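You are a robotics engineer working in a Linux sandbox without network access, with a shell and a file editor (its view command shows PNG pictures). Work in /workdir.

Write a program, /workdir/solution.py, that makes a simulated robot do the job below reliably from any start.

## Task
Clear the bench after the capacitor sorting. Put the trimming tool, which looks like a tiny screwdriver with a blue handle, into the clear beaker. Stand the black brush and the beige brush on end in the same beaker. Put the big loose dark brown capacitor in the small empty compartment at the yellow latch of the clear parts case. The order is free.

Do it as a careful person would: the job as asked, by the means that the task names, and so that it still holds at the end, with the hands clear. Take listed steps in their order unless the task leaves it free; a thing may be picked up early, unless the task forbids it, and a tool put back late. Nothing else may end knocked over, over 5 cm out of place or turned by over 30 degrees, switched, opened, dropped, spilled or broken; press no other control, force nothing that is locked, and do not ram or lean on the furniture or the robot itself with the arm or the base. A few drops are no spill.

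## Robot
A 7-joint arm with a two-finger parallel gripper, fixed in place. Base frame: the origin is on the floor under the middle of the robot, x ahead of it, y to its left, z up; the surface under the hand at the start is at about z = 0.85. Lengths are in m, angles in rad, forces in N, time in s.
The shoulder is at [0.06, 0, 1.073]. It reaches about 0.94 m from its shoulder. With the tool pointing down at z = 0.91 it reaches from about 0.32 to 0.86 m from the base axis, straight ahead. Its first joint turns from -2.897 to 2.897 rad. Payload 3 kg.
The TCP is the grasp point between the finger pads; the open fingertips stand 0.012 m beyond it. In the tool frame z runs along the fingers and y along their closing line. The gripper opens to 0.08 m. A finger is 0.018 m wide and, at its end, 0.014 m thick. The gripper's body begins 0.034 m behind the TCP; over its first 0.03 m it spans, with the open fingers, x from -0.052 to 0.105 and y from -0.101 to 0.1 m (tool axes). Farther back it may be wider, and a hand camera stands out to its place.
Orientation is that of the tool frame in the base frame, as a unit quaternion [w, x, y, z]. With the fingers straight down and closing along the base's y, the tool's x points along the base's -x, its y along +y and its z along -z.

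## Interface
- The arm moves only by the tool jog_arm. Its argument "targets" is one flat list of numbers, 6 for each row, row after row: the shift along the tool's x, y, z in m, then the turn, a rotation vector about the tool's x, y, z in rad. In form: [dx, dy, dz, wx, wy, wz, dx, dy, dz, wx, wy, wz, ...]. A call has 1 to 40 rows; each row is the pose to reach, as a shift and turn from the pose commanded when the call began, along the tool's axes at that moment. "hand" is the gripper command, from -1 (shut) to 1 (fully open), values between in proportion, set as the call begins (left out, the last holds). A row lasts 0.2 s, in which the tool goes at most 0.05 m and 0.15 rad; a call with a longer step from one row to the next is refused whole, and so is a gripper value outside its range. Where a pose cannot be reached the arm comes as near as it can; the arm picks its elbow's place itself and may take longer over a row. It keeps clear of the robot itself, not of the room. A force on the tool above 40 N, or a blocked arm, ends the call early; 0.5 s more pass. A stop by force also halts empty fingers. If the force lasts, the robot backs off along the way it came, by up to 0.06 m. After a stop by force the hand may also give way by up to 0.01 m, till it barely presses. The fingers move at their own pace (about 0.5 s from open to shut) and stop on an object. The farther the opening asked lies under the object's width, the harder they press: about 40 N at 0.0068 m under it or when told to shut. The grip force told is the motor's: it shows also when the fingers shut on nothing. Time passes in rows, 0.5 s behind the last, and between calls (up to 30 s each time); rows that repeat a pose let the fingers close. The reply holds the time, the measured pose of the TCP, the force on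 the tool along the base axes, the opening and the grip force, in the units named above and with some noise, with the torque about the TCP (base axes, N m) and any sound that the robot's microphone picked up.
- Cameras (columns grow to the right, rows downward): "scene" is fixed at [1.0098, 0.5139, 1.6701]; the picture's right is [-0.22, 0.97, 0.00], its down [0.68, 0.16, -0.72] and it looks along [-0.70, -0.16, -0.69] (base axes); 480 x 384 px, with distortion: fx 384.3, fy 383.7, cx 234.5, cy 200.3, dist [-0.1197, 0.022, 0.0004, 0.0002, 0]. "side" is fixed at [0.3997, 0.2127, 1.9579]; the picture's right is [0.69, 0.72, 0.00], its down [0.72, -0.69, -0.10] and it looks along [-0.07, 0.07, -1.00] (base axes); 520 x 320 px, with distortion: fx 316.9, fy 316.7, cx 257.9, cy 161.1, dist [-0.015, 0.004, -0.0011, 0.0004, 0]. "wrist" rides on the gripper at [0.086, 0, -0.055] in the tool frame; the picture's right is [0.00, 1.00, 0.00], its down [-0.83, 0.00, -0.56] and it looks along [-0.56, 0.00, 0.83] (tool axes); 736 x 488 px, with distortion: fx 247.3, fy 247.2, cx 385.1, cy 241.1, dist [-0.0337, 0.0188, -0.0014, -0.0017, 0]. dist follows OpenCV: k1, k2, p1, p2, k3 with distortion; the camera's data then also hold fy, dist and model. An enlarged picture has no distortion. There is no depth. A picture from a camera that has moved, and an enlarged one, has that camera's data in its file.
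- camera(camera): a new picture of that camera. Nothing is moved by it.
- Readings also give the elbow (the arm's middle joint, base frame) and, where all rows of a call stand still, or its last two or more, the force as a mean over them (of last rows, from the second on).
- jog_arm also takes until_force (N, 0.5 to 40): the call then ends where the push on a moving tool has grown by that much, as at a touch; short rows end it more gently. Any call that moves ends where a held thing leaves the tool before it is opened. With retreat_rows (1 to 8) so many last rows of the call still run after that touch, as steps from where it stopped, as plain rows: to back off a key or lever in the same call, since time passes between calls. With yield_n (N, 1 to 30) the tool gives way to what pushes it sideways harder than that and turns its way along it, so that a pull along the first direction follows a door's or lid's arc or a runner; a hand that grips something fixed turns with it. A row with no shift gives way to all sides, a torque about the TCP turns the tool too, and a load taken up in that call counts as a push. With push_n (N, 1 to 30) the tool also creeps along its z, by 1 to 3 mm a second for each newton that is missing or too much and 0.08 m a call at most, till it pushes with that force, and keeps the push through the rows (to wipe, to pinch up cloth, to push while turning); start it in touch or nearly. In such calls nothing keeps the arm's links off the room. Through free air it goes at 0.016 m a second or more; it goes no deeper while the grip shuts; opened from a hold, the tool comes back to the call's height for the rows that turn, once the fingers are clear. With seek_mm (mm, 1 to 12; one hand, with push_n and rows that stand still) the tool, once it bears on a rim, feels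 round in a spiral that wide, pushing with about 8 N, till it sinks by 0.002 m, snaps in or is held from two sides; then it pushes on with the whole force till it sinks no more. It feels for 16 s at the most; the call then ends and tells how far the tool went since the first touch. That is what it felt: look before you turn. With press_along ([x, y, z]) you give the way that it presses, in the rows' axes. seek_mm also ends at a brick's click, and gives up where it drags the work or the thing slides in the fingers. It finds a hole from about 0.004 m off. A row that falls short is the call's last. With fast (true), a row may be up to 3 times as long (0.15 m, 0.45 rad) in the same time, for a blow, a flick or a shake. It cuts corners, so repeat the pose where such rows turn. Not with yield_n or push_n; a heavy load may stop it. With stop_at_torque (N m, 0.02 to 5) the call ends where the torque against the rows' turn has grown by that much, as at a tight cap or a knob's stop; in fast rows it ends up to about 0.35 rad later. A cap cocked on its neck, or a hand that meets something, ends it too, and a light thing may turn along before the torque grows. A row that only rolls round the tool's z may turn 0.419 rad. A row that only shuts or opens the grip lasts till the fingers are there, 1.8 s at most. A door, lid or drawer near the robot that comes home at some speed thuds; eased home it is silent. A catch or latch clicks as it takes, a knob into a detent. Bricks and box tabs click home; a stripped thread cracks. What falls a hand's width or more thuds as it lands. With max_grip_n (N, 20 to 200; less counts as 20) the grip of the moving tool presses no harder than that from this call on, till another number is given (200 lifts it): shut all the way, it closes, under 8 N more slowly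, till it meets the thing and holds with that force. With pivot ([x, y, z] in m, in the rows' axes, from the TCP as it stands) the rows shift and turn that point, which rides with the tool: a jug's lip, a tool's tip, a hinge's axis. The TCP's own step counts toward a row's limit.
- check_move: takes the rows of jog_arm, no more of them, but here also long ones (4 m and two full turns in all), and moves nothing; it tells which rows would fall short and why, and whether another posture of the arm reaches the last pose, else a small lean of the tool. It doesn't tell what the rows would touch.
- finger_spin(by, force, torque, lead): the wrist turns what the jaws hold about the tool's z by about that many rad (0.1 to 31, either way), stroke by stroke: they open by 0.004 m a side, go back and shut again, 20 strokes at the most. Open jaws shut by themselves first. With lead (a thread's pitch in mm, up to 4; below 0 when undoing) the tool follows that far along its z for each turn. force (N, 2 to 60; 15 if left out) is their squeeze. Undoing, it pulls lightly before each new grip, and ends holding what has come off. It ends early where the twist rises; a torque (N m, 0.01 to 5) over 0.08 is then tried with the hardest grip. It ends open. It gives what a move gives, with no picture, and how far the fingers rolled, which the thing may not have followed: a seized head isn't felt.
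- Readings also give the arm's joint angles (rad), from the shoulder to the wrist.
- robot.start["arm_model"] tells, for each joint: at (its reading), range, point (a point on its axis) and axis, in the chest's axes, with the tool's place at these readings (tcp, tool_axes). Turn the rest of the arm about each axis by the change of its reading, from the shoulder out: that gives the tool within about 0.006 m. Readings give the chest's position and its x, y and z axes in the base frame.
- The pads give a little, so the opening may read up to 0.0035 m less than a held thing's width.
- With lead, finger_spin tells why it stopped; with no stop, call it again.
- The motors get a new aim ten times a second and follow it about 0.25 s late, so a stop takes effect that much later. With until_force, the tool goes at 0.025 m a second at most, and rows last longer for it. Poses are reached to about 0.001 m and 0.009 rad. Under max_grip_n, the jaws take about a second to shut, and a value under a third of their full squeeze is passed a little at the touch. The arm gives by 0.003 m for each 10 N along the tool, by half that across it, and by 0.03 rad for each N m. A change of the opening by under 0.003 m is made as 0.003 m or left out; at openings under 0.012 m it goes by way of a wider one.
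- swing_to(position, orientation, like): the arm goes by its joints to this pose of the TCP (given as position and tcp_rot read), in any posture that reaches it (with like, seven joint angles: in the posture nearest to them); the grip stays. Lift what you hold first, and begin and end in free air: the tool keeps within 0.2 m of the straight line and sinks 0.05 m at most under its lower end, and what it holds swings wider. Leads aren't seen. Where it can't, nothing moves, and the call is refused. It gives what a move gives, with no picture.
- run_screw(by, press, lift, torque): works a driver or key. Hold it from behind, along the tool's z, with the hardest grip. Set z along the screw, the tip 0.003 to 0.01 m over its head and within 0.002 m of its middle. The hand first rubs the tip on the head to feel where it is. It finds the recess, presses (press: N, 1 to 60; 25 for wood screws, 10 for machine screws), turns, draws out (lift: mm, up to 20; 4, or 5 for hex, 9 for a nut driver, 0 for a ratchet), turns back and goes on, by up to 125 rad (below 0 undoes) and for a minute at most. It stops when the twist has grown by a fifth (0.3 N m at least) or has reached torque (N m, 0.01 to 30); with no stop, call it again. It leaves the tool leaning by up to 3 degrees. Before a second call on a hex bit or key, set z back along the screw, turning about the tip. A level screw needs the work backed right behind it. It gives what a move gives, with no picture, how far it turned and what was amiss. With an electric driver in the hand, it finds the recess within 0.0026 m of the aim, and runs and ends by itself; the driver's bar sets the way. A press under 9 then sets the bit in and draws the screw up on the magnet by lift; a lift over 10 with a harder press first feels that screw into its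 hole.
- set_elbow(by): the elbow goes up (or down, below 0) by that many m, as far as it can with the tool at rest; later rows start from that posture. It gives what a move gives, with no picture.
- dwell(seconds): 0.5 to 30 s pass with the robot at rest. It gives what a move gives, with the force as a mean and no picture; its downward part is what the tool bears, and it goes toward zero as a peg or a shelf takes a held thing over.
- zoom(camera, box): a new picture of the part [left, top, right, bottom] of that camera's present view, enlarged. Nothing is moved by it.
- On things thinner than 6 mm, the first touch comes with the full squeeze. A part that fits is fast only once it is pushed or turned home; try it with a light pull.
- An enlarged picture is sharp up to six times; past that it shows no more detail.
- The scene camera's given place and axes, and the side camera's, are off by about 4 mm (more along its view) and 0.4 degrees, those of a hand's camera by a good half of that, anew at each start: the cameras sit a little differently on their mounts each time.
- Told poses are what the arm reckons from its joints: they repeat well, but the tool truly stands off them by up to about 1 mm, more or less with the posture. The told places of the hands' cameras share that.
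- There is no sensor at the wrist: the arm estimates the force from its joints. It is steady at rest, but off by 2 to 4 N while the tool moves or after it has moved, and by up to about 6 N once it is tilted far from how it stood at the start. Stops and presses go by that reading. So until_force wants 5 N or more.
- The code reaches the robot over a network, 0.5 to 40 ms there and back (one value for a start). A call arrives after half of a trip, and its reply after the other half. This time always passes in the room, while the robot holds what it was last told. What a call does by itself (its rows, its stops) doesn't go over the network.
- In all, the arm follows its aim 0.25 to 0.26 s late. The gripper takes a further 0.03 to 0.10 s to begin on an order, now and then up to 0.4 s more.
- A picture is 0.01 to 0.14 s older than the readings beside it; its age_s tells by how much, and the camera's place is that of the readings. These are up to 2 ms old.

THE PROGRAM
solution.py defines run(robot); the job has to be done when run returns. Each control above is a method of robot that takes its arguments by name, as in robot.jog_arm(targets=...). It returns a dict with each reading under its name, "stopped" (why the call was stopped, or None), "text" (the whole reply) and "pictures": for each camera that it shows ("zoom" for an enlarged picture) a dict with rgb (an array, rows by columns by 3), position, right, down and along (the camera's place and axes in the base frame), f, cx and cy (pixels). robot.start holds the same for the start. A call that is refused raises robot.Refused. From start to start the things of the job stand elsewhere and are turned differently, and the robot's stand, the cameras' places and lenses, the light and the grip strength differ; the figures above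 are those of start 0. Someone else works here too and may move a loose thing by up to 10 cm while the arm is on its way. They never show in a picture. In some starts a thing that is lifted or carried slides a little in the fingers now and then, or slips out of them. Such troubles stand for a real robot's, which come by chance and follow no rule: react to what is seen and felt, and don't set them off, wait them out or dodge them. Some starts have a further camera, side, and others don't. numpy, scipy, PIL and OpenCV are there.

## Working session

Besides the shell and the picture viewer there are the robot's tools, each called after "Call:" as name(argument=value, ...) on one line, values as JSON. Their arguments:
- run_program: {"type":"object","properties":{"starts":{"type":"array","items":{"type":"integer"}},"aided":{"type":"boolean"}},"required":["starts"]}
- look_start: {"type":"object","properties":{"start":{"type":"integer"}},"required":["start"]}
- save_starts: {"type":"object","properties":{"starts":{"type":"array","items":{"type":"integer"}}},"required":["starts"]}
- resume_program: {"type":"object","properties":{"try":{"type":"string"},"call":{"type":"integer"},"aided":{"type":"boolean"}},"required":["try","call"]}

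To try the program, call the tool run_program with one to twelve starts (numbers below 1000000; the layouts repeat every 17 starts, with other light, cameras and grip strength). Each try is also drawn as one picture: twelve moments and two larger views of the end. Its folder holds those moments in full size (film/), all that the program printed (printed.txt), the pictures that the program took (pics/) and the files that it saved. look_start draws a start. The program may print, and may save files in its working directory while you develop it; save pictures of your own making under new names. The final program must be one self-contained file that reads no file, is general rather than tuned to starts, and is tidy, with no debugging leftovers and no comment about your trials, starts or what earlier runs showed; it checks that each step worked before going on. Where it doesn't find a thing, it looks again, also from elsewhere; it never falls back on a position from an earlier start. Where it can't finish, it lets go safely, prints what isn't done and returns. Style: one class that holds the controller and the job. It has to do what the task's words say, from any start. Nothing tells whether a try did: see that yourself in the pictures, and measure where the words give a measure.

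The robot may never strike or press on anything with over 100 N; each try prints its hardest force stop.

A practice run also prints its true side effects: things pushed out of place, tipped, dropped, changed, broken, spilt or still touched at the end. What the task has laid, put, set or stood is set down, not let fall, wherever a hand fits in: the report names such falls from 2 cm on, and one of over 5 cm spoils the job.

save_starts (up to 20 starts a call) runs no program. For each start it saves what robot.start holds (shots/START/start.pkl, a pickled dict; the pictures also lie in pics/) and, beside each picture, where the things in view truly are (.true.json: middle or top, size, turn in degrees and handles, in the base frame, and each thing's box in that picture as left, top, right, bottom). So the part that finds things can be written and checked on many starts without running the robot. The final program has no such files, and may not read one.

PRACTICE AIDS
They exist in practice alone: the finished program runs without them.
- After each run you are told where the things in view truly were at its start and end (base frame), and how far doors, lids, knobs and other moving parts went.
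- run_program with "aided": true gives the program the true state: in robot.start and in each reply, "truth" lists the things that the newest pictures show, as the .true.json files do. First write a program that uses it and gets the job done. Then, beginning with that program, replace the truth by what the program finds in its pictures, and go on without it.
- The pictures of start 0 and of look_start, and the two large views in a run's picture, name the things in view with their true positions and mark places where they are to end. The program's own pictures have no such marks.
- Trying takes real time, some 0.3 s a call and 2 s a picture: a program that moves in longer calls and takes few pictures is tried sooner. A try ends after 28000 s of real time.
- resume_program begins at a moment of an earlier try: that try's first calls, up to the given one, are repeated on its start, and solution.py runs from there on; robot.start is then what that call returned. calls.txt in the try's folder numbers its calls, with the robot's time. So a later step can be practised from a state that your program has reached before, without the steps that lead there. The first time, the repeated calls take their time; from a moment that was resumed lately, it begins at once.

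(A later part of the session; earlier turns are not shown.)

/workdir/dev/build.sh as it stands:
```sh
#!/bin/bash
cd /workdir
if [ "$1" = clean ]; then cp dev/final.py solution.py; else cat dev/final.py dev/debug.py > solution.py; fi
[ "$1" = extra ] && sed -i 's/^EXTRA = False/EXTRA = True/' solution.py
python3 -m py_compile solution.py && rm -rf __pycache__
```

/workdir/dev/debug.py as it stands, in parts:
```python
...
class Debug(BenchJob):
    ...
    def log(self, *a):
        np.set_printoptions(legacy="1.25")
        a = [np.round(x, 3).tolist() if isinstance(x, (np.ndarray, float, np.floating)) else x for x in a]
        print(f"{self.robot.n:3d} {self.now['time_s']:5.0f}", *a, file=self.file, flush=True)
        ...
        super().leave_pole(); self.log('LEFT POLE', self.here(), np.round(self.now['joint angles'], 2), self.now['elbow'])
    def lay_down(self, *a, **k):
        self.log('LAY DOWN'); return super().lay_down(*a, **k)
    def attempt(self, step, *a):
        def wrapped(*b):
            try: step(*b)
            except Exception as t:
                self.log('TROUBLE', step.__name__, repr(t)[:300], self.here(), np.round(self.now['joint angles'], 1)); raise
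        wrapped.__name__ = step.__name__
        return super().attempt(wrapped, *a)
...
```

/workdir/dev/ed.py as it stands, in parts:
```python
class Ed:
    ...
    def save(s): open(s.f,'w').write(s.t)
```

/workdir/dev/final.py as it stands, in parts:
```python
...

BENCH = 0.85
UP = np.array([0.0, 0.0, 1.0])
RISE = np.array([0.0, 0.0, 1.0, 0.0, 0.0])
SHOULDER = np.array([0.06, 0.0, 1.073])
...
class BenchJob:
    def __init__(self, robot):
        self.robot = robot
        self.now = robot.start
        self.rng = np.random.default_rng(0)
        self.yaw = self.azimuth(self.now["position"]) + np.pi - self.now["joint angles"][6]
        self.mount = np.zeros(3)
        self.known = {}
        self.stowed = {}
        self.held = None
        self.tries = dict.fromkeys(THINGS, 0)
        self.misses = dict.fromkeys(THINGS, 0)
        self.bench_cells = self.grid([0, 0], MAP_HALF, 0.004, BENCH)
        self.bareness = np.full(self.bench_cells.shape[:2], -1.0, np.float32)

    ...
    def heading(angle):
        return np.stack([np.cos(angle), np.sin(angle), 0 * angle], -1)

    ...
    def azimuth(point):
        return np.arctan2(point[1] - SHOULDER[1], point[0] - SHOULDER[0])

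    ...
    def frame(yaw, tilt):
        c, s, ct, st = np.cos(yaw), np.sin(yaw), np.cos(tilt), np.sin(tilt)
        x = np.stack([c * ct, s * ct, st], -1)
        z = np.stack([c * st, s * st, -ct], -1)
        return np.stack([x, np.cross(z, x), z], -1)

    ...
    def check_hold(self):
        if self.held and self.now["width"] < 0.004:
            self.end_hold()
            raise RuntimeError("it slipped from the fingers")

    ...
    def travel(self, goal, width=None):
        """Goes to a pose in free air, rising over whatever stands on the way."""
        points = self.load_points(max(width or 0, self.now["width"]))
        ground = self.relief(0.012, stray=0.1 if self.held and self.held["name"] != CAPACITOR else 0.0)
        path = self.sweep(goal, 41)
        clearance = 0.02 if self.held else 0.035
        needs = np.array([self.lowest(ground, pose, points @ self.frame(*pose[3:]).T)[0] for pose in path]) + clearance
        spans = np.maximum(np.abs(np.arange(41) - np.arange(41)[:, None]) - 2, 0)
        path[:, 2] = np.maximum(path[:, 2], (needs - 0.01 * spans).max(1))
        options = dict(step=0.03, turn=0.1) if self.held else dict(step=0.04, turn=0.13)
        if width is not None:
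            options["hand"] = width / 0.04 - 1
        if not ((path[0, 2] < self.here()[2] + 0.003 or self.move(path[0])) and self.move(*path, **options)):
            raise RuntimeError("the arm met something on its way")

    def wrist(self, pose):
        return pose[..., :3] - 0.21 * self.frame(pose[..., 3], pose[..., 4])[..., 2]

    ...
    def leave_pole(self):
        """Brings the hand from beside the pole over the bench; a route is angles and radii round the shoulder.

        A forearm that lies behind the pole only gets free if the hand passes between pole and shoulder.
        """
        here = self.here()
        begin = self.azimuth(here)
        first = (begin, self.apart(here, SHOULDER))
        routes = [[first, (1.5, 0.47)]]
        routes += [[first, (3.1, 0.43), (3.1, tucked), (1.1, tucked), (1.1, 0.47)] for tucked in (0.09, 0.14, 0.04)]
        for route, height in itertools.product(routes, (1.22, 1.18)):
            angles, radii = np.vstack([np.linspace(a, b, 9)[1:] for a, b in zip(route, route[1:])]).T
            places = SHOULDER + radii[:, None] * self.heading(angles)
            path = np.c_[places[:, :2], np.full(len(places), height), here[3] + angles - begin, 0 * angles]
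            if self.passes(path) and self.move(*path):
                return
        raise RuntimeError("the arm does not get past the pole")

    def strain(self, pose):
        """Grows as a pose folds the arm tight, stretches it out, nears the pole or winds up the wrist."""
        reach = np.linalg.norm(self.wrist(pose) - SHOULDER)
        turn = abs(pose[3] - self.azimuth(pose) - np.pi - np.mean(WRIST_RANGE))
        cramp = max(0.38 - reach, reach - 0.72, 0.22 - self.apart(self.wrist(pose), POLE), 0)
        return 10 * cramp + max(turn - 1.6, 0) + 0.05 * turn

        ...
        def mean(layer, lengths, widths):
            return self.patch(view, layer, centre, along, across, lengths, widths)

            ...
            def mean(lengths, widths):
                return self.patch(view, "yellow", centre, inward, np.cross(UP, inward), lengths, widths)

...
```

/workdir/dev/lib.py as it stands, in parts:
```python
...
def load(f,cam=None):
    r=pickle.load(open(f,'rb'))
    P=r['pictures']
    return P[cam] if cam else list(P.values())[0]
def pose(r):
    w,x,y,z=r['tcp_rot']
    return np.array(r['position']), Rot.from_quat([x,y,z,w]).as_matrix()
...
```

Call:
resume_program(try="031_start127", call=72)

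```text
start 127: the program ran to its end; ended at 119 s after 0 calls; force stops 0; side effects: board brush is still touched; picture: runs/036_start127/film.png
truly, at the start (base frame, m): trimming tool middle [0.064, 0.502, 0.854], turned 131.0 degrees; lab beaker middle [0.43, 0.387, 0.897], turned 130.0 degrees; board brush middle [0.234, 0.41, 0.855], turned 7.0 degrees; flux brush middle [0.419, 0.208, 0.855], turned -95.0 degrees; 4700 microfarad radial capacitor middle [0.075, 0.592, 0.859], turned -119.0 degrees; empty latch compartment top [0.445, 0.713, 0.852], turned -60.0 degrees; 1000 microfarad axial capacitor middle [0.157, 0.726, 0.857], turned 18.0 degrees; 1000 microfarad axial capacitor middle [0.201, 0.719, 0.857], turned 31.0 degrees; 1000 microfarad axial capacitor middle [0.185, 0.731, 0.858], turned 31.0 degrees; 1000 microfarad axial capacitor middle [0.242, 0.71, 0.857], turned 19.0 degrees; 1000 microfarad axial capacitor middle [0.233, 0.723, 0.86], turned -158.0 degrees; 1000 microfarad axial capacitor middle [0.153, 0.751, 0.857], turned -115.0 degrees; 1000 microfarad axial capacitor middle [0.136, 0.751, 0.862], turned 67.0 degrees; 1000 microfarad axial capacitor middle [0.212, 0.742, 0.857], turned 20.0 degrees; film capacitor middle [0.304, 0.666, 0.854], turned -91.0 degrees; 1000 microfarad axial capacitor middle [0.266, 0.712, 0.86], turned 91.0 degrees
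truly, at the end (base frame, m): trimming tool middle [0.429, 0.386, 0.884], turned -30.0 degrees; lab beaker middle [0.43, 0.387, 0.897], turned 130.0 degrees; board brush middle [0.445, 0.397, 1.032], turned 13.0 degrees; flux brush middle [0.419, 0.208, 0.855], turned -95.0 degrees; 4700 microfarad radial capacitor middle [0.075, 0.592, 0.859], turned -119.0 degrees; empty latch compartment top [0.445, 0.713, 0.852], turned -60.0 degrees; 680 microfarad radial capacitor middle [0.424, 0.527, 0.859], turned 139.0 degrees; 680 microfarad radial capacitor middle [0.395, 0.521, 0.856], turned 166.0 degrees; 680 microfarad radial capacitor middle [0.43, 0.537, 0.86], turned 141.0 degrees; 680 microfarad radial capacitor middle [0.46, 0.516, 0.856], turned -105.0 degrees; 680 microfarad radial capacitor middle [0.395, 0.541, 0.858], turned 143.0 degrees; 680 microfarad radial capacitor middle [0.408, 0.548, 0.856], turned 142.0 degrees; 680 microfarad radial capacitor middle [0.452, 0.53, 0.856], turned -97.0 degrees; 680 microfarad radial capacitor middle [0.426, 0.551, 0.86], turned 173.0 degrees; 680 microfarad radial capacitor middle [0.475, 0.54, 0.856], turned -73.0 degrees; 680 microfarad radial capacitor middle [0.382, 0.538, 0.856], turned -50.0 degrees
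time_s: 118.9 / position: [0.4372, 0.3917, 1.0614] / tcp_rot: [0.514, -0.215, 0.819, 0.138] / force: [-0.7, 1.0, -1.0] / joint angles: [2.185, -0.827, -1.302, 2.555, -2.274, 0.908, 1.845] / elbow: [0.251, -0.1321, 1.303] / joints allow a turn about the tool's z of: [0.698, -6.109]
```

Call:
resume_program(try="031_start126", call=117)

```text
start 126: the program ran to its end; ended at 192 s after 0 calls; force stops 0; side effects: flux brush is still touched; picture: runs/037_start126/film.png
truly, at the start (base frame, m): trimming tool middle [0.462, 0.329, 0.854], turned 83.0 degrees; lab beaker middle [0.511, -0.226, 0.897], turned -81.0 degrees; board brush middle [0.36, 0.257, 0.855], turned 45.0 degrees; flux brush middle [0.504, -0.046, 0.855], turned -174.0 degrees; 4700 microfarad radial capacitor middle [0.394, 0.364, 0.859], turned 141.0 degrees; empty latch compartment top [0.768, 0.189, 0.852], turned -105.0 degrees; 680 microfarad radial capacitor middle [0.601, 0.11, 0.856], turned -95.0 degrees; 680 microfarad radial capacitor middle [0.617, 0.118, 0.856], turned -82.0 degrees; 680 microfarad radial capacitor middle [0.611, 0.103, 0.858], turned 98.0 degrees; 680 microfarad radial capacitor middle [0.597, 0.089, 0.856], turned 121.0 degrees; 680 microfarad radial capacitor middle [0.628, 0.121, 0.856], turned -134.0 degrees; 680 microfarad radial capacitor middle [0.636, 0.112, 0.86], turned -134.0 degrees; case latch middle [0.724, 0.201, 0.907], slid to 0.0 (shut 0.012, open 0.0); 680 microfarad radial capacitor middle [0.626, 0.099, 0.856], turned 97.0 degrees; 680 microfarad radial capacitor middle [0.641, 0.099, 0.859], turned -134.0 degrees; 680 microfarad radial capacitor middle [0.622, 0.073, 0.859], turned 94.0 degrees
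truly, at the end (base frame, m): trimming tool middle [0.529, -0.221, 0.894], turned -144.0 degrees; lab beaker middle [0.511, -0.226, 0.897], turned -81.0 degrees; board brush middle [0.523, -0.228, 0.918], turned 9.0 degrees; flux brush middle [0.507, -0.224, 0.96], turned -46.0 degrees; 4700 microfarad radial capacitor middle [0.394, 0.364, 0.859], turned 141.0 degrees; empty latch compartment top [0.768, 0.189, 0.852], turned -105.0 degrees; stock sheet middle [0.699, -0.18, 0.85], its own corners [[0.581, -0.042, 0.851], [0.609, -0.338, 0.85], [0.818, -0.318, 0.851], [0.79, -0.023, 0.85]], 100% lying open; board jig middle [0.64, -0.47, 0.861], turned -90.0 degrees; 12 volt circuit board middle [0.64, -0.47, 0.879], turned -90.0 degrees; 680 microfarad radial capacitor middle [0.64, 0.039, 0.856], turned -150.0 degrees; 680 microfarad radial capacitor middle [0.622, 0.073, 0.859], turned 94.0 degrees; 680 microfarad radial capacitor middle [0.634, 0.075, 0.86], turned 96.0 degrees; 680 microfarad radial capacitor middle [0.597, 0.089, 0.856], turned 121.0 degrees; used fume filter middle [0.742, -0.47, 0.936], turned -90.0 degrees; 680 microfarad radial capacitor middle [0.668, 0.046, 0.856], turned -118.0 degrees; 680 microfarad radial capacitor middle [0.641, 0.088, 0.86], turned 128.0 degrees
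truly, parts that move: case latch slides from 12 (shut) to 0 (open) mm: 0 at the start, 0 to 0 on the way, 0 at the end; fan switch slides from 0 (shut) to 14 (open) mm: 0 at the start, 0 to 0 on the way, 0 at the end
time_s: 192.1 / position: [0.5021, -0.22, 0.9899] / tcp_rot: [0.438, 0.332, 0.816, -0.179] / force: [-1.8, -1.9, -0.3] / joint angles: [-1.967, -0.567, 1.588, 2.834, -0.044, -0.579, 0.716] / elbow: [0.2021, 0.1261, 1.339] / out of reach, approached as far as the arm can: row 21 (row 21: joint 6 at its end (1 is at the shoulder); short by 0.003 m and 0.0 rad) / joints allow a turn about the tool's z of: [1.745, -4.538]
```

Call:
resume_program(try="031_start126", call=114)

```text
start 126: the program ran to its end; ended at 185 s after 0 calls; force stops 0; side effects: flux brush is still touched; picture: runs/038_start126/film.png
truly, at the start (base frame, m): trimming tool middle [0.462, 0.329, 0.854], turned 83.0 degrees; lab beaker middle [0.511, -0.226, 0.897], turned -81.0 degrees; board brush middle [0.36, 0.257, 0.855], turned 45.0 degrees; flux brush middle [0.504, -0.046, 0.855], turned -174.0 degrees; 4700 microfarad radial capacitor middle [0.394, 0.364, 0.859], turned 141.0 degrees; empty latch compartment top [0.768, 0.189, 0.852], turned -105.0 degrees; 680 microfarad radial capacitor middle [0.601, 0.11, 0.856], turned -95.0 degrees; 680 microfarad radial capacitor middle [0.617, 0.118, 0.856], turned -82.0 degrees; 680 microfarad radial capacitor middle [0.611, 0.103, 0.858], turned 98.0 degrees; 680 microfarad radial capacitor middle [0.597, 0.089, 0.856], turned 121.0 degrees; 680 microfarad radial capacitor middle [0.628, 0.121, 0.856], turned -134.0 degrees; 680 microfarad radial capacitor middle [0.636, 0.112, 0.86],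 turned -134.0 degrees; case latch middle [0.724, 0.201, 0.907], slid to 0.0 (shut 0.012, open 0.0); 680 microfarad radial capacitor middle [0.626, 0.099, 0.856], turned 97.0 degrees; 680 microfarad radial capacitor middle [0.641, 0.099, 0.859], turned -134.0 degrees; 680 microfarad radial capacitor middle [0.622, 0.073, 0.859], turned 94.0 degrees
truly, at the end (base frame, m): trimming tool middle [0.529, -0.221, 0.894], turned -144.0 degrees; lab beaker middle [0.511, -0.226, 0.897], turned -81.0 degrees; board brush middle [0.523, -0.228, 0.918], turned 9.0 degrees; flux brush middle [0.499, -0.215, 1.052], turned -45.0 degrees; 4700 microfarad radial capacitor middle [0.394, 0.364, 0.859], turned 141.0 degrees; empty latch compartment top [0.768, 0.189, 0.852], turned -105.0 degrees; stock sheet middle [0.699, -0.18, 0.85], its own corners [[0.581, -0.042, 0.851], [0.609, -0.338, 0.85], [0.818, -0.318, 0.851], [0.79, -0.023, 0.85]], 100% lying open; board jig middle [0.64, -0.47, 0.861], turned -90.0 degrees; 12 volt circuit board middle [0.64, -0.47, 0.879], turned -90.0 degrees; used fume filter middle [0.742, -0.47, 0.936], turned -90.0 degrees; 680 microfarad radial capacitor middle [0.64, 0.039, 0.856], turned -150.0 degrees; 680 microfarad radial capacitor middle [0.622, 0.073, 0.859], turned 94.0 degrees; 680 microfarad radial capacitor middle [0.634, 0.075, 0.86], turned 96.0 degrees; 680 microfarad radial capacitor middle [0.597, 0.089, 0.856], turned 121.0 degrees; 680 microfarad radial capacitor middle [0.668, 0.046, 0.856], turned -118.0 degrees; 680 microfarad radial capacitor middle [0.641, 0.088, 0.86], turned 128.0 degrees
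truly, parts that move: case latch slides from 12 (shut) to 0 (open) mm: 0 at the start, 0 to 0 on the way, 0 at the end; fan switch slides from 0 (shut) to 14 (open) mm: 0 at the start, 0 to 0 on the way, 0 at the end
time_s: 185.4 / position: [0.5026, -0.2193, 1.0826] / tcp_rot: [0.274, 0.359, 0.885, -0.111] / force: [0.2, -2.6, 0.9] / joint angles: [-0.539, -0.365, 0.07, 2.63, -0.459, 0.33, 0.696] / elbow: [0.0321, 0.0231, 1.398] / joints allow a turn about the tool's z of: [2.443, -4.712]
```

```bash
cd /workdir; cat > solution.py <<'E'
import numpy as np
def show(s): print(' / '.join(l for l in s['text'].split('\n') if not l.startswith(('chest', 'width', 'grasp', 'wrist_t', 'force', 'joints allow'))))
def run(robot):
    show(robot.start)
    for k in range(3):
        try: show(robot.set_elbow(by=0.2))
        except robot.Refused as e: print('refused', e)
E
python3 - <<'E'
import pickle,glob,numpy as np
for f in sorted(glob.glob('/workdir/runs/*/data.pkl')):
    try: d=pickle.load(open(f,'rb'))['data']
    except Exception as e: continue
    q=np.array([x['now']['joint angles'] for x in d])
    if len(q)>10: print(f.split('/')[-2][:3]+f.split('/')[-2][9:], 'q3 %.1f q6 %.2f'%(np.abs(q[:,2]).max(), q[:,5].min()), end=' | ')
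E
```

```text
00517 q3 0.8 q6 1.06 | 00518 q3 0.9 q6 1.05 | 00519 q3 0.6 q6 0.48 | 00520 q3 0.8 q6 1.02 | 00521 q3 0.7 q6 0.86 | 00522 q3 0.7 q6 0.84 | 00523 q3 0.8 q6 0.88 | 00524 q3 0.7 q6 0.95 | 00525 q3 0.9 q6 1.09 | 00626 q3 0.8 q6 0.51 | 00627 q3 1.3 q6 0.31 | 00728 q3 1.0 q6 -0.45 | 00729 q3 0.9 q6 0.28 | 00730 q3 1.0 q6 0.54 | 00731 q3 1.1 q6 0.68 | 00732 q3 2.5 q6 0.27 | 00733 q3 0.6 q6 0.57 | 00734 q3 1.0 q6 0.55 | 00735 q3 1.0 q6 0.04 | 00828 q3 0.9 q6 0.46 | 00829 q3 1.0 q6 0.31 | 00832 q3 2.2 q6 0.01 | 00833 q3 0.6 q6 0.45 | 00936 q3 1.0 q6 0.53 | 00937 q3 1.1 q6 0.73 | 00938 q3 1.2 q6 -0.11 | 00939 q3 1.1 q6 0.20 | 00940 q3 1.1 q6 0.64 | 00941 q3 0.8 q6 0.47 | 00942 q3 0.7 q6 0.45 | 00943 q3 1.1 q6 0.63 | 00944 q3 1.2 q6 0.25 | 00945 q3 1.4 q6 -0.04 | 00946 q3 0.7 q6 0.22 | 00947 q3 2.3 q6 0.27 | 01037 q3 0.8 q6 0.74 | 01039 q3 1.1 q6 0.31 | 01040 q3 1.2 q6 0.64 | 01042 q3 0.7 q6 0.47 | 01044 q3 2.4 q6 0.32 | 01047 q3 1.0 q6 0.10 | 01148 q3 1.4 q6 0.56 | 01149 q3 2.5 q6 0.01 | 01150 q3 0.8 q6 0.57 | 01151 q3 1.0 q6 0.19 | 01152 q3 1.0 q6 -0.08 | 01153 q3 1.0 q6 0.41 | 01154 q3 1.0 q6 0.75 | 01155 q3 1.0 q6 0.30 | 01156 q3 1.0 q6 0.25 | 01157 q3 1.2 q6 0.64 | 01158 q3 1.0 q6 0.46 | 01159 q3 2.1 q6 0.58 | 01359 q3 0.9 q6 0.32 | 01360 q3 2.3 q6 0.63 | 01361 q3 1.2 q6 0.67 | 01362 q3 2.5 q6 -0.08 | 01363 q3 0.8 q6 0.19 | 01364 q3 1.2 q6 0.28 | 01365 q3 2.5 q6 0.69 | 01366 q3 2.1 q6 0.01 | 01367 q3 0.9 q6 0.28 | 01368 q3 0.9 q6 0.27 | 01369 q3 1.3 q6 0.07 | 01370 q3 2.5 q6 0.56 | 01471 q3 0.8 q6 0.71 | 01472 q3 0.9 q6 0.10 | 01473 q3 1.9 q6 0.46 | 01474 q3 1.5 q6 0.15 | 01475 q3 2.5 q6 0.23 | 01476 q3 0.9 q6 0.28 | 01477 q3 1.4 q6 0.30 | 01478 q3 0.9 q6 0.57 | 01565 q3 2.3 q6 0.67 | 01578 q3 1.2 q6 0.36 | 01679 q3 1.3 q6 0.12 | 01680 q3 1.2 q6 0.14 | 01681 q3 1.0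 q6 0.27 | 01682 q3 2.4 q6 0.59 | 018102 q3 0.9 q6 0.21 | 018105 q3 0.9 q6 0.75 | 019102 q3 1.1 q6 0.57 | 020105 q3 0.7 q6 0.75 | 021102 q3 0.7 q6 0.60 | 022105 q3 0.6 q6 0.80 | 030122 q3 0.9 q6 0.79 | 030206 q3 2.5 q6 0.61 | 030224 q3 0.9 q6 0.75 | 030394 q3 1.1 q6 0.71 | 030428 q3 1.0 q6 0.70 | 030445 q3 1.1 q6 0.69 | 032126 q3 0.9 q6 0.47 | 032127 q3 0.7 q6 0.58 | 
```

Call:
resume_program(try="031_start127", call=123)

```text
start 127: the program ran to its end; ended at 210 s after 3 calls; force stops 0; side effects: none; picture: runs/039_start127/film.png
truly, at the start (base frame, m): trimming tool middle [0.064, 0.502, 0.854], turned 131.0 degrees; lab beaker middle [0.43, 0.387, 0.897], turned 130.0 degrees; board brush middle [0.234, 0.41, 0.855], turned 7.0 degrees; flux brush middle [0.419, 0.208, 0.855], turned -95.0 degrees; 4700 microfarad radial capacitor middle [0.075, 0.592, 0.859], turned -119.0 degrees; empty latch compartment top [0.445, 0.713, 0.852], turned -60.0 degrees; 1000 microfarad axial capacitor middle [0.157, 0.726, 0.857], turned 18.0 degrees; 1000 microfarad axial capacitor middle [0.201, 0.719, 0.857], turned 31.0 degrees; 1000 microfarad axial capacitor middle [0.185, 0.731, 0.858], turned 31.0 degrees; 1000 microfarad axial capacitor middle [0.242, 0.71, 0.857], turned 19.0 degrees; 1000 microfarad axial capacitor middle [0.233, 0.723, 0.86], turned -158.0 degrees; 1000 microfarad axial capacitor middle [0.153, 0.751, 0.857], turned -115.0 degrees; 1000 microfarad axial capacitor middle [0.136, 0.751, 0.862], turned 67.0 degrees; 1000 microfarad axial capacitor middle [0.212, 0.742, 0.857], turned 20.0 degrees; film capacitor middle [0.304, 0.666, 0.854], turned -91.0 degrees; 1000 microfarad axial capacitor middle [0.266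, 0.712, 0.86], turned 91.0 degrees
truly, at the end (base frame, m): lab beaker middle [0.43, 0.387, 0.897], turned 130.0 degrees; board brush middle [0.444, 0.396, 0.92], turned -29.0 degrees; flux brush middle [0.428, 0.39, 0.916], turned 78.0 degrees; 4700 microfarad radial capacitor middle [0.075, 0.592, 0.859], turned -119.0 degrees; empty latch compartment top [0.445, 0.713, 0.852], turned -60.0 degrees; 680 microfarad radial capacitor middle [0.382, 0.538, 0.856], turned -50.0 degrees; 680 microfarad radial capacitor middle [0.388, 0.555, 0.856], turned -37.0 degrees; 680 microfarad radial capacitor middle [0.395, 0.541, 0.858], turned 143.0 degrees; 680 microfarad radial capacitor middle [0.395, 0.521, 0.856], turned 166.0 degrees; 680 microfarad radial capacitor middle [0.408, 0.548, 0.856], turned 142.0 degrees; 680 microfarad radial capacitor middle [0.394, 0.565, 0.856], turned -89.0 degrees; 680 microfarad radial capacitor middle [0.424, 0.527, 0.859], turned 139.0 degrees; 680 microfarad radial capacitor middle [0.406, 0.565, 0.86], turned -89.0 degrees; 680 microfarad radial capacitor middle [0.418, 0.559, 0.859], turned -89.0 degrees; 680 microfarad radial capacitor middle [0.43, 0.537, 0.86], turned 141.0 degrees; 680 microfarad radial capacitor middle [0.426, 0.551, 0.86], turned 173.0 degrees
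time_s: 207.7 / position: [0.317, 0.4982, 1.0431] / tcp_rot: [-0.007, 0.988, -0.145, -0.055] / joint angles: [2.855, -0.62, -1.609, 2.012, -0.557, 1.171, -1.372] / elbow: [0.262, 0.0259, 1.328] / out of reach, approached as far as the arm can: row 5 (row 5: joint 1 at its end (1 is at the shoulder); short by 0.025 m and 0.035 rad)
time_s: 208.6 / position: [0.317, 0.4983, 1.0431] / tcp_rot: [-0.007, 0.988, -0.144, -0.055] / joint angles: [2.857, -0.583, -1.625, 2.016, -0.518, 1.154, -1.398] / elbow: [0.253, 0.029, 1.3341] / out of reach, approached as far as the arm can: row 1
time_s: 209.4 / position: [0.317, 0.4982, 1.043] / tcp_rot: [-0.007, 0.988, -0.144, -0.055] / joint angles: [2.857, -0.583, -1.625, 2.016, -0.518, 1.154, -1.398] / elbow: [0.253, 0.029, 1.3341] / out of reach, approached as far as the arm can: row 1
time_s: 210.2 / position: [0.317, 0.4982, 1.0431] / tcp_rot: [-0.007, 0.988, -0.144, -0.055] / joint angles: [2.857, -0.583, -1.625, 2.016, -0.518, 1.154, -1.398] / elbow: [0.253, 0.029, 1.3341] / out of reach, approached as far as the arm can: row 1
```

```bash
cd /workdir; cat > dev/bend.py <<'E'
import pickle,glob,numpy as np
from scipy.spatial.transform import Rotation as R
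S=np.array([0.06,0,1.073])
def bend(p,z):
    w=p-0.21*z-S; r=np.linalg.norm(w); 
    dip=np.arccos(np.clip((0.393**2+r*r-0.327**2)/(2*0.393*r),-1,1))
    el=np.arcsin(w[2]/r)-dip+OFF; az=np.arctan2(w[1],w[0])
    f=np.array([np.cos(el)*np.cos(az),np.cos(el)*np.sin(az),np.sin(el)])
    return np.arccos(f@z), r
OFF=0
X=[]
for f in sorted(glob.glob('/workdir/runs/*/data.pkl')):
    try: d=pickle.load(open(f,'rb'))['data']
    except Exception as e: continue
    prev=None; shown=False
    for x in d:
        n=x['now']; q=np.array(n['joint angles']); w,a,b,c=n['tcp_rot']; A=R.from_quat([a,b,c,w]).as_matrix(); p=np.array(n['position'])
        z=A[:,2]; az=np.arctan2(p[1],p[0]-0.06); out=np.array([np.cos(az),np.sin(az),0]); lat=np.cross([0,0,1],out)
        desc=(x['n'],x.get('tag'),'r %.2f z %.2f out %.2f lat %.2f'%(np.hypot(p[0]-0.06,p[1]),p[2],z@out,z@lat),np.round(q,1).tolist(),'bend %.2f reach %.2f'%bend(p,z))
        if abs(q[2])<0.8: X.append((*p,*z,q[5],q[1]+q[3]))
        if abs(q[2])>1.6 and not shown and prev:
            print(f.split('/')[-2]); print('   ',*prev); print('   ',*desc); shown=True
        prev=desc
X=np.array(X); np.save('/tmp/X.npy',X)
for OFF in (-0.5,-0.4,-0.3,-0.2,0,0.1,0.2):
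    b=np.array([bend(x[:3],x[3:6])[0] for x in X]); m=X[:,6]<0.9
    print(OFF,np.mean(b[m]-X[m,6]),np.std(b[m]-X[m,6]))
E
python3 dev/bend.py
```

```text
Traceback (most recent call last):
  File "/workdir/dev/bend.py", line 19, in <module>
    desc=(x['n'],x.get('tag'),'r %.2f z %.2f out %.2f lat %.2f'%(np.hypot(p[0]-0.06,p[1]),p[2],z@out,z@lat),np.round(q,1).tolist(),'bend %.2f reach %.2f'%bend(p,z))
          ~^^^^^
KeyError: 'n'
```

```bash
cd /workdir; sed -i "s/desc=(x\['n'\]/desc=(x.get('n')/" dev/bend.py; python3 dev/bend.py
```

```text
007_start32
    28 look_from r 0.48 z 0.93 out 0.65 lat 0.02 [-0.5, 0.5, 1.4, 2.5, -2.2, 0.3, -1.5] bend 0.03 reach 0.35
    30 look_from r 0.44 z 1.05 out 0.04 lat 0.54 [-1.8, 0.9, 1.9, 2.5, -0.3, 1.0, -1.3] bend 1.32 reach 0.47
008_start32
    41 look_from r 0.52 z 1.02 out -0.28 lat 0.19 [0.2, 0.4, 1.2, 2.0, -0.1, 1.3, 0.7] bend 1.58 reach 0.60
    44 pick r 0.44 z 0.93 out 0.42 lat -0.49 [-0.2, 0.5, 1.8, 2.7, -1.6, 1.0, -0.9] bend 0.72 reach 0.37
009_start47
    143 look_from r 0.42 z 1.02 out -0.28 lat 0.19 [-0.3, -0.4, 1.2, 2.3, 0.5, 1.4, 0.2] bend 1.45 reach 0.50
    145 look_from r 0.62 z 1.10 out -0.20 lat -0.00 [-0.8, -0.5, 2.3, 1.5, 0.3, 1.5, -0.2] bend 1.93 reach 0.71
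010_start44
    132 look_from r 0.37 z 1.05 out 0.31 lat 0.13 [-0.0, -0.8, 0.5, 2.8, 0.7, 0.8, -0.9] bend 0.90 reach 0.36
    134 look_from r 0.61 z 1.02 out -0.28 lat 0.20 [-0.9, -0.7, 2.1, 1.6, 0.7, 1.6, 0.2] bend 1.78 reach 0.68
011_start49
    41 look_from r 0.52 z 1.02 out -0.28 lat 0.19 [0.2, 0.4, 1.2, 2.0, -0.1, 1.3, 0.7] bend 1.58 reach 0.60
    44 pick r 0.44 z 0.93 out 0.42 lat -0.49 [-0.2, 0.6, 1.8, 2.7, -1.7, 1.1, -0.9] bend 0.72 reach 0.37
011_start59
    465 pick r 0.55 z 0.92 out 0.00 lat -0.00 [-0.7, 0.7, 1.3, 2.2, -0.8, 1.0, -1.7] bend 1.06 reach 0.55
    498 look_from r 0.52 z 1.02 out 0.14 lat -0.31 [-1.0, 0.3, 1.8, 2.3, -0.8, 1.0, -1.4] bend 1.09 reach 0.52
013_start60
    133 look_from r 0.41 z 1.05 out 0.31 lat 0.13 [-0.9, -0.7, 0.7, 2.7, 0.8, 0.9, -1.0] bend 0.89 reach 0.39
    135 look_from r 0.58 z 1.02 out -0.28 lat 0.20 [-1.4, -0.7, 1.9, 1.7, 0.7, 1.6, 0.1] bend 1.71 reach 0.66
013_start62
    58 pick r 0.53 z 0.93 out 0.51 lat 0.16 [0.1, 0.3, 0.9, 2.5, -0.9, -0.1, -2.9] bend 0.35 reach 0.43
    67 look_from r 0.41 z 1.06 out 0.19 lat 0.53 [-1.5, 0.8, 2.2, 2.7, -0.1, 0.8, -1.3] bend 1.19 reach 0.42
013_start65
    40 look_from r 0.38 z 1.05 out 0.31 lat 0.13 [0.1, -0.8, 0.6, 2.8, 0.8, 0.9, -1.0] bend 0.90 reach 0.36
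    42 look_from r 0.56 z 1.02 out -0.35 lat -0.00 [-1.1, -0.6, 2.0, 1.7, 0.5, 1.5, -0.3] bend 1.74 reach 0.65
013_start66
    41 look_from r 0.52 z 1.02 out -0.28 lat 0.19 [0.2, 0.4, 1.2, 2.0, -0.2, 1.3, 0.7] bend 1.58 reach 0.60
    44 pick r 0.44 z 0.93 out 0.42 lat -0.48 [-0.2, 0.6, 1.8, 2.7, -1.7, 1.1, -0.9] bend 0.72 reach 0.37
013_start70
    91 look_from r 0.39 z 1.05 out 0.32 lat 0.13 [0.1, -0.8, 0.8, 2.7, 0.9, 1.0, -1.1] bend 0.89 reach 0.37
    93 look_from r 0.64 z 1.02 out -0.28 lat -0.21 [-0.9, -0.7, 2.3, 1.4, 0.3, 1.5, -0.8] bend 1.93 reach 0.71
014_start73
    174 pick r 0.60 z 0.93 out -0.65 lat -0.04 [1.3, 1.0, -1.0, 1.2, 0.6, 1.9, -0.4] bend 2.29 reach 0.73
    189 look_from r 0.44 z 1.07 out -0.34 lat -0.00 [2.5, 0.5, -1.8, 2.1, 0.4, 1.5, -0.3] bend 1.65 reach 0.55
014_start75
    43 pick r 0.49 z 0.93 out 0.65 lat 0.05 [-1.0, 0.5, 1.4, 2.5, -2.2, 0.2, -1.5] bend 0.07 reach 0.35
    52 look_from r 0.50 z 1.05 out 0.52 lat 0.16 [-2.7, 0.5, 2.1, 2.6, -0.6, 0.3, 0.0] bend 0.62 reach 0.43
015_start65
    40 look_from r 0.38 z 1.05 out 0.31 lat 0.14 [0.0, -0.8, 0.6, 2.8, 0.8, 0.9, -1.0] bend 0.90 reach 0.36
    42 look_from r 0.56 z 1.02 out -0.34 lat -0.01 [-1.1, -0.6, 2.0, 1.7, 0.5, 1.5, -0.3] bend 1.74 reach 0.65
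016_start82
    52 pick r 0.49 z 0.93 out 0.12 lat -0.64 [0.2, 0.3, 1.2, 2.3, -1.2, 1.2, -0.7] bend 1.11 reach 0.49
    61 look_from r 0.39 z 1.06 out 0.03 lat 0.56 [-1.6, 1.3, 1.9, 2.6, -0.6, 1.2, -1.0] bend 1.36 reach 0.43
030_start206
    94 look_from r 0.39 z 1.05 out 0.32 lat 0.13 [0.2, -0.8, 0.7, 2.8, 0.9, 0.9, -1.1] bend 0.88 reach 0.37
    96 look_from r 0.64 z 1.02 out -0.28 lat -0.21 [-0.9, -0.7, 2.3, 1.4, 0.3, 1.5, -0.8] bend 1.99 reach 0.72
-0.5 -0.1548410853589586 0.1651425379750708
-0.4 -0.07982173413199387 0.13477543654547317
-0.3 -0.000852751950671833 0.11219956587850072
-0.2 0.08132189492882579 0.09944298133161353
0 0.25416239454827644 0.0997251358947788
0.1 0.34424307157296236 0.10485409057327177
0.2 0.43599595672077157 0.10990563608870771
```

View /workdir/runs/032_start127/film.png

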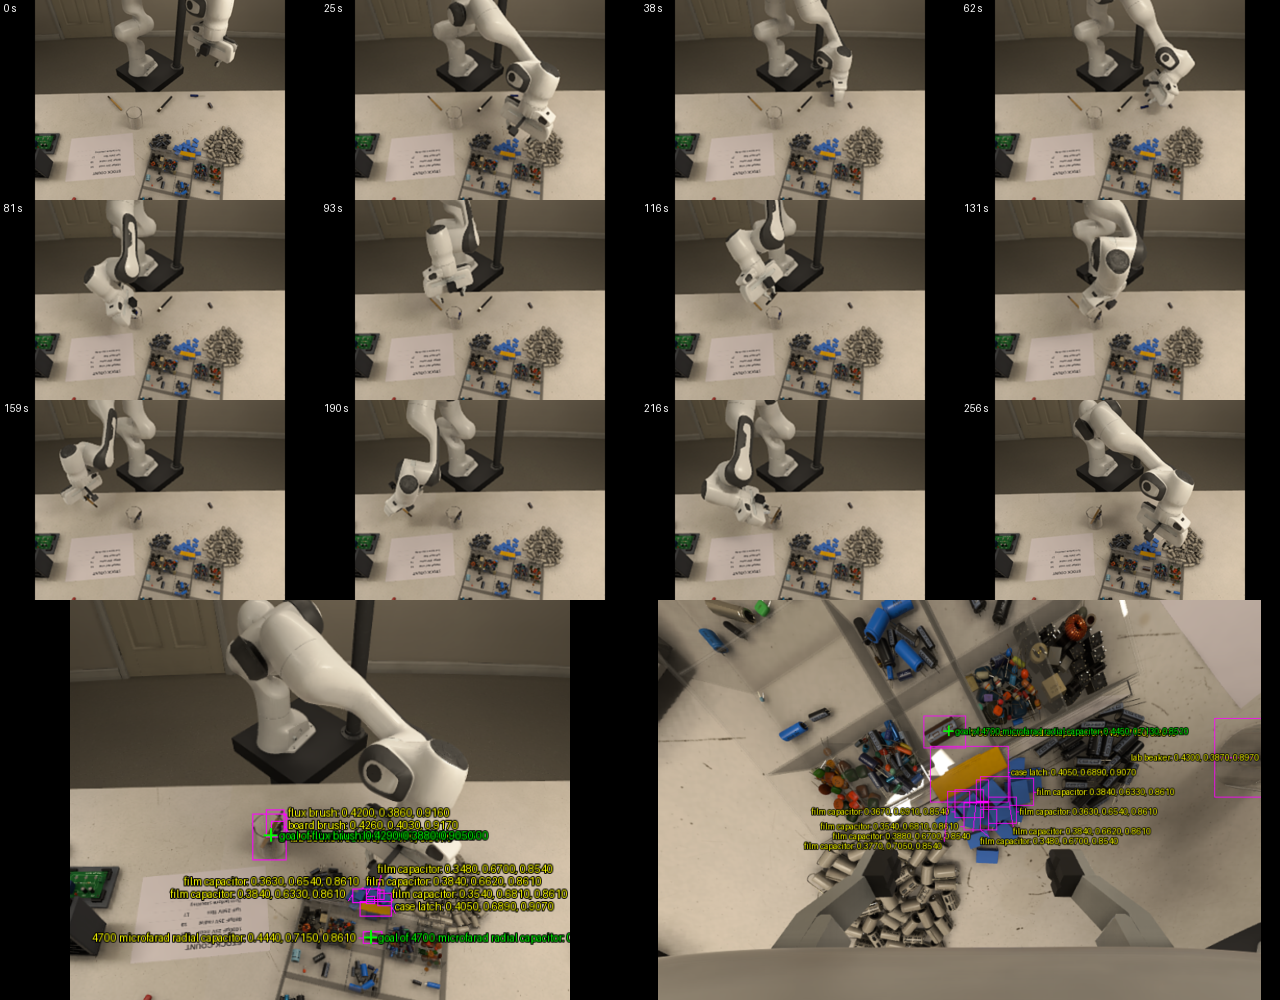

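```bash
cd /workdir; python3 - <<'E'
s=open('dev/final.py').read()
s=s.replace('''BENCH = 0.85
''','''BENCH, HIGH = 0.85, 1.22
''')
s=s.replace('''        """Goes to a pose in free air, rising over whatever stands on the way."""
''','''        """Goes to a pose in free air, rising over whatever stands on the way."""
        if abs(self.now["joint angles"][2]) > 1.6:
            self.unwind()
''')
s=s.replace('''    def wrist(self, pose):
''','''    def unwind(self):
        """Swings a shoulder that has wound round back to its usual posture, high over the bench."""
        here = self.here()
        self.attempt(self.move, np.r_[here[:2], HIGH, here[3:]])
        if self.now["position"][2] > HIGH - 0.08:
            angle = float(np.clip(self.azimuth(here), -0.4, 1.2))
            position = np.r_[(SHOULDER + 0.48 * self.heading(angle))[:2], HIGH]
            orientation = np.roll(Rotation.from_matrix(self.frame(angle + np.pi, 0.0)).as_quat(), 1)
            self.now = self.robot.swing_to(position=position.tolist(), orientation=orientation.tolist(),
                                           like=[angle, -0.2, 0.0, 1.9, 0.0, 1.4, 0.0])
            self.yaw = self.wrist_yaw()
            self.check_hold()

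    def wrist_yaw(self):
        return self.azimuth(self.now["position"]) + np.pi - self.now["joint angles"][6]

    def wrist(self, pose):
''')
s=s.replace('''        self.yaw = self.azimuth(self.now["position"]) + np.pi - self.now["joint angles"][6]
''','''        self.yaw = self.wrist_yaw()
''')
s=s.replace("itertools.product(routes, (1.22, 1.18))","itertools.product(routes, (HIGH, HIGH - 0.04))")
s=s.replace('''    def strain(self, pose):
        """Grows as a pose folds the arm tight, stretches it out, nears the pole or winds up the wrist."""
''','''    def bend(self, pose):
        """How far the wrist is from straight with the elbow up; bending backward does not count."""
        arm = self.wrist(pose) - SHOULDER
        reach = np.linalg.norm(arm)
        slope = np.arcsin(arm[2] / reach) - np.arccos(min((0.048 + reach ** 2) / (0.786 * reach), 1)) - 0.28
        ahead, aside, below = self.frame(*pose[3:])[:, 2] @ self.frame(np.arctan2(arm[1], arm[0]), slope)
        return np.arctan2(np.hypot(aside, max(below, 0)), ahead)

    def strain(self, pose):
        """Grows as a pose folds or stretches the arm, nears the pole, or winds up or straightens the wrist."""
''')
s=s.replace("return 10 * cramp + max(turn - 1.6, 0) + 0.05 * turn","return 10 * cramp + max(turn - 1.6, 0) + 0.05 * turn + 3 * max(0.55 - self.bend(pose), 0)")
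open('dev/final.py','w').write(s)
d=open('dev/debug.py').read()
d=d.replace("    def lay_down(self, *a, **k):","""    def unwind(self):
        self.log('UNWIND', self.here(), np.round(self.now['joint angles'], 1), 'held', bool(self.held))
        super().unwind(); self.log(' unwound', self.here(), np.round(self.now['joint angles'], 1))
    def lay_down(self, *a, **k):""")
open('dev/debug.py','w').write(d)
E
dev/build.sh; python3 - <<'E'
import sys; sys.path.insert(0,'/workdir/dev')
import numpy as np
from final import *
j=BenchJob.__new__(BenchJob)
for r in (0.4,0.5,0.6,0.7):
  for z,t in ((0.865,0.7),(0.865,0.42),(0.865,0),(0.95,-0.85),(1.06,-0.85),(0.95,-1.1)):
    print(r,z,t,' '.join('%.2f/%.1f'%(j.bend(p),j.strain(p)) for p in [np.array([0.06+r,0,z,np.pi+d,t]) for d in (0,0.4,0.8,1.2,1.6,2.0,2.4,2.8,3.14)]))
E
```

```text
0.4 0.865 0.7 1.25/0.0 1.22/0.0 1.14/0.0 1.01/0.0 0.86/0.0 0.72/0.2 0.60/0.8 0.35/2.1 0.00/3.7
0.4 0.865 0.42 0.95/0.0 0.92/0.0 0.86/0.0 0.76/0.0 0.63/0.0 0.49/0.3 0.33/1.2 0.17/2.3 0.00/3.2
0.4 0.865 0 0.45/0.3 0.45/0.3 0.45/0.3 0.45/0.3 0.45/0.3 0.45/0.4 0.45/0.4 0.45/0.9 0.45/1.2
0.4 0.95 -0.85 0.00/3.1 0.49/1.4 0.76/0.7 0.95/0.1 1.13/0.0 1.30/0.1 1.44/0.1 1.53/0.6 1.56/0.9
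0.4 1.06 -0.85 0.00/2.8 0.47/1.2 0.82/0.4 1.09/0.0 1.31/0.0 1.50/0.1 1.65/0.1 1.75/0.6 1.78/0.9
0.4 0.95 -1.1 0.00/3.3 0.79/1.4 1.03/0.8 1.17/0.1 1.33/0.0 1.50/0.1 1.65/0.1 1.76/0.6 1.79/0.9
0.5 0.865 0.7 1.48/0.0 1.44/0.0 1.31/0.0 1.14/0.0 0.94/0.0 0.74/0.1 0.56/0.1 0.31/1.3 0.00/2.7
0.5 0.865 0.42 1.13/0.0 1.10/0.0 1.02/0.0 0.89/0.0 0.73/0.0 0.55/0.1 0.36/0.7 0.17/1.7 0.00/2.6
0.5 0.865 0 0.58/0.0 0.58/0.0 0.58/0.0 0.58/0.0 0.58/0.0 0.58/0.1 0.58/0.1 0.58/0.6 0.58/0.9
0.5 0.95 -0.85 0.00/2.1 0.44/0.5 0.73/0.0 0.95/0.0 1.19/0.0 1.41/0.1 1.61/0.1 1.75/0.6 1.79/0.9
0.5 1.06 -0.85 0.00/1.8 0.42/0.4 0.77/0.0 1.07/0.0 1.34/0.0 1.59/0.1 1.80/0.1 1.95/0.6 1.99/0.9
0.5 0.95 -1.1 0.00/2.3 0.68/0.4 0.97/0.0 1.16/0.0 1.38/0.0 1.62/0.1 1.85/0.1 2.02/0.6 2.08/0.9
0.6 0.865 0.7 1.93/0.2 1.89/0.1 1.61/0.0 1.33/0.0 1.05/0.0 0.79/0.1 0.54/0.2 0.28/1.4 0.00/2.6
0.6 0.865 0.42 1.41/0.0 1.36/0.0 1.24/0.0 1.08/0.0 0.88/0.0 0.67/0.1 0.45/0.4 0.25/1.5 0.15/2.1
0.6 0.865 0 0.77/0.0 0.77/0.0 0.77/0.0 0.77/0.0 0.77/0.0 0.77/0.1 0.77/0.1 0.77/0.6 0.77/0.9
0.6 0.95 -0.85 0.00/1.7 0.40/0.5 0.70/0.0 0.99/0.0 1.29/0.0 1.61/0.1 2.02/0.2 2.13/0.9 2.16/1.3
0.6 1.06 -0.85 0.00/1.7 0.39/0.5 0.76/0.0 1.10/0.0 1.43/0.0 1.77/0.1 2.15/0.3 2.27/1.0 2.31/1.4
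0.6 0.95 -1.1 0.00/1.7 0.59/0.0 0.92/0.0 1.17/0.0 1.46/0.0 1.82/0.1 2.18/0.4 2.32/1.1 2.36/1.6
0.7 0.865 0.7 1.93/1.2 1.90/1.1 1.79/0.8 1.62/0.4 1.30/0.0 0.90/0.1 0.57/0.1 0.27/1.4 0.00/2.6
0.7 0.865 0.42 1.69/0.7 1.67/0.6 1.59/0.4 1.48/0.2 1.16/0.0 0.86/0.1 0.62/0.1 0.42/0.9 0.35/1.5
0.7 0.865 0 1.08/0.0 1.08/0.0 1.08/0.0 1.08/0.0 1.08/0.0 1.08/0.1 1.08/0.1 1.08/0.6 1.08/0.9
0.7 0.95 -0.85 0.00/1.7 0.38/0.5 0.71/0.0 1.07/0.0 1.58/0.1 1.82/0.7 2.01/1.2 2.13/1.9 2.16/2.3
0.7 1.06 -0.85 0.06/1.5 0.40/0.5 0.79/0.0 1.19/0.0 1.68/0.2 1.93/0.8 2.12/1.3 2.25/1.9 2.29/2.4
0.7 0.95 -1.1 0.00/1.7 0.52/0.1 0.87/0.0 1.20/0.0 1.67/0.1 1.95/0.8 2.17/1.4 2.32/2.1 2.36/2.6
```

Call:
resume_program(try="031_start127", call=123)

```text
start 127: the program ran to its end; ended at 365 s after 97 calls; force stops 0; side effects: none; picture: runs/040_start127/film.png
truly, at the start (base frame, m): trimming tool middle [0.064, 0.502, 0.854], turned 131.0 degrees; lab beaker middle [0.43, 0.387, 0.897], turned 130.0 degrees; board brush middle [0.234, 0.41, 0.855], turned 7.0 degrees; flux brush middle [0.419, 0.208, 0.855], turned -95.0 degrees; 4700 microfarad radial capacitor middle [0.075, 0.592, 0.859], turned -119.0 degrees; empty latch compartment top [0.445, 0.713, 0.852], turned -60.0 degrees; 1000 microfarad axial capacitor middle [0.157, 0.726, 0.857], turned 18.0 degrees; 1000 microfarad axial capacitor middle [0.201, 0.719, 0.857], turned 31.0 degrees; 1000 microfarad axial capacitor middle [0.185, 0.731, 0.858], turned 31.0 degrees; 1000 microfarad axial capacitor middle [0.242, 0.71, 0.857], turned 19.0 degrees; 1000 microfarad axial capacitor middle [0.233, 0.723, 0.86], turned -158.0 degrees; 1000 microfarad axial capacitor middle [0.153, 0.751, 0.857], turned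 -115.0 degrees; 1000 microfarad axial capacitor middle [0.136, 0.751, 0.862], turned 67.0 degrees; 1000 microfarad axial capacitor middle [0.212, 0.742, 0.857], turned 20.0 degrees; film capacitor middle [0.304, 0.666, 0.854], turned -91.0 degrees; 1000 microfarad axial capacitor middle [0.266, 0.712, 0.86], turned 91.0 degrees
truly, at the end (base frame, m): lab beaker middle [0.43, 0.387, 0.897], turned 130.0 degrees; board brush middle [0.444, 0.396, 0.92], turned -29.0 degrees; flux brush middle [0.428, 0.39, 0.916], turned 78.0 degrees; 4700 microfarad radial capacitor middle [0.443, 0.716, 0.861], turned -60.0 degrees; empty latch compartment top [0.445, 0.713, 0.852], turned -60.0 degrees; case latch middle [0.405, 0.689, 0.907], slid to 0.0 (shut 0.012, open 0.0); film capacitor middle [0.354, 0.681, 0.861], turned 168.0 degrees; film capacitor middle [0.384, 0.662, 0.861], turned -135.0 degrees; film capacitor middle [0.363, 0.654, 0.861], turned -64.0 degrees; film capacitor middle [0.367, 0.691, 0.854], turned -48.0 degrees; film capacitor middle [0.388, 0.67, 0.854], turned -149.0 degrees; film capacitor middle [0.348, 0.67, 0.854], turned 77.0 degrees; film capacitor middle [0.377, 0.705, 0.854], turned 131.0 degrees; film capacitor middle [0.384, 0.633, 0.861], turned -165.0 degrees; film capacitor middle [0.402, 0.684, 0.855], turned 121.0 degrees; film capacitor middle [0.346, 0.711, 0.854], turned 130.0 degrees
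truly, parts that move: case latch slides from 12 (shut) to 0 (open) mm: 0 at the start, 0 to 0 on the way, 0 at the end; alcohol pump dish slides from 0 (shut) to 7 (open) mm: -0 at the start, -0 to -0 on the way, -0 at the end; fan switch slides from 0 (shut) to 14 (open) mm: 0 at the start, 0 to 0 on the way, 0 at the end
Putting away the trimming tool.
Trouble: the trimming tool is nowhere to be seen.
Putting away the black brush.
Trouble: the black brush is nowhere to be seen.
Putting away the capacitor.
The bench is cleared.
```

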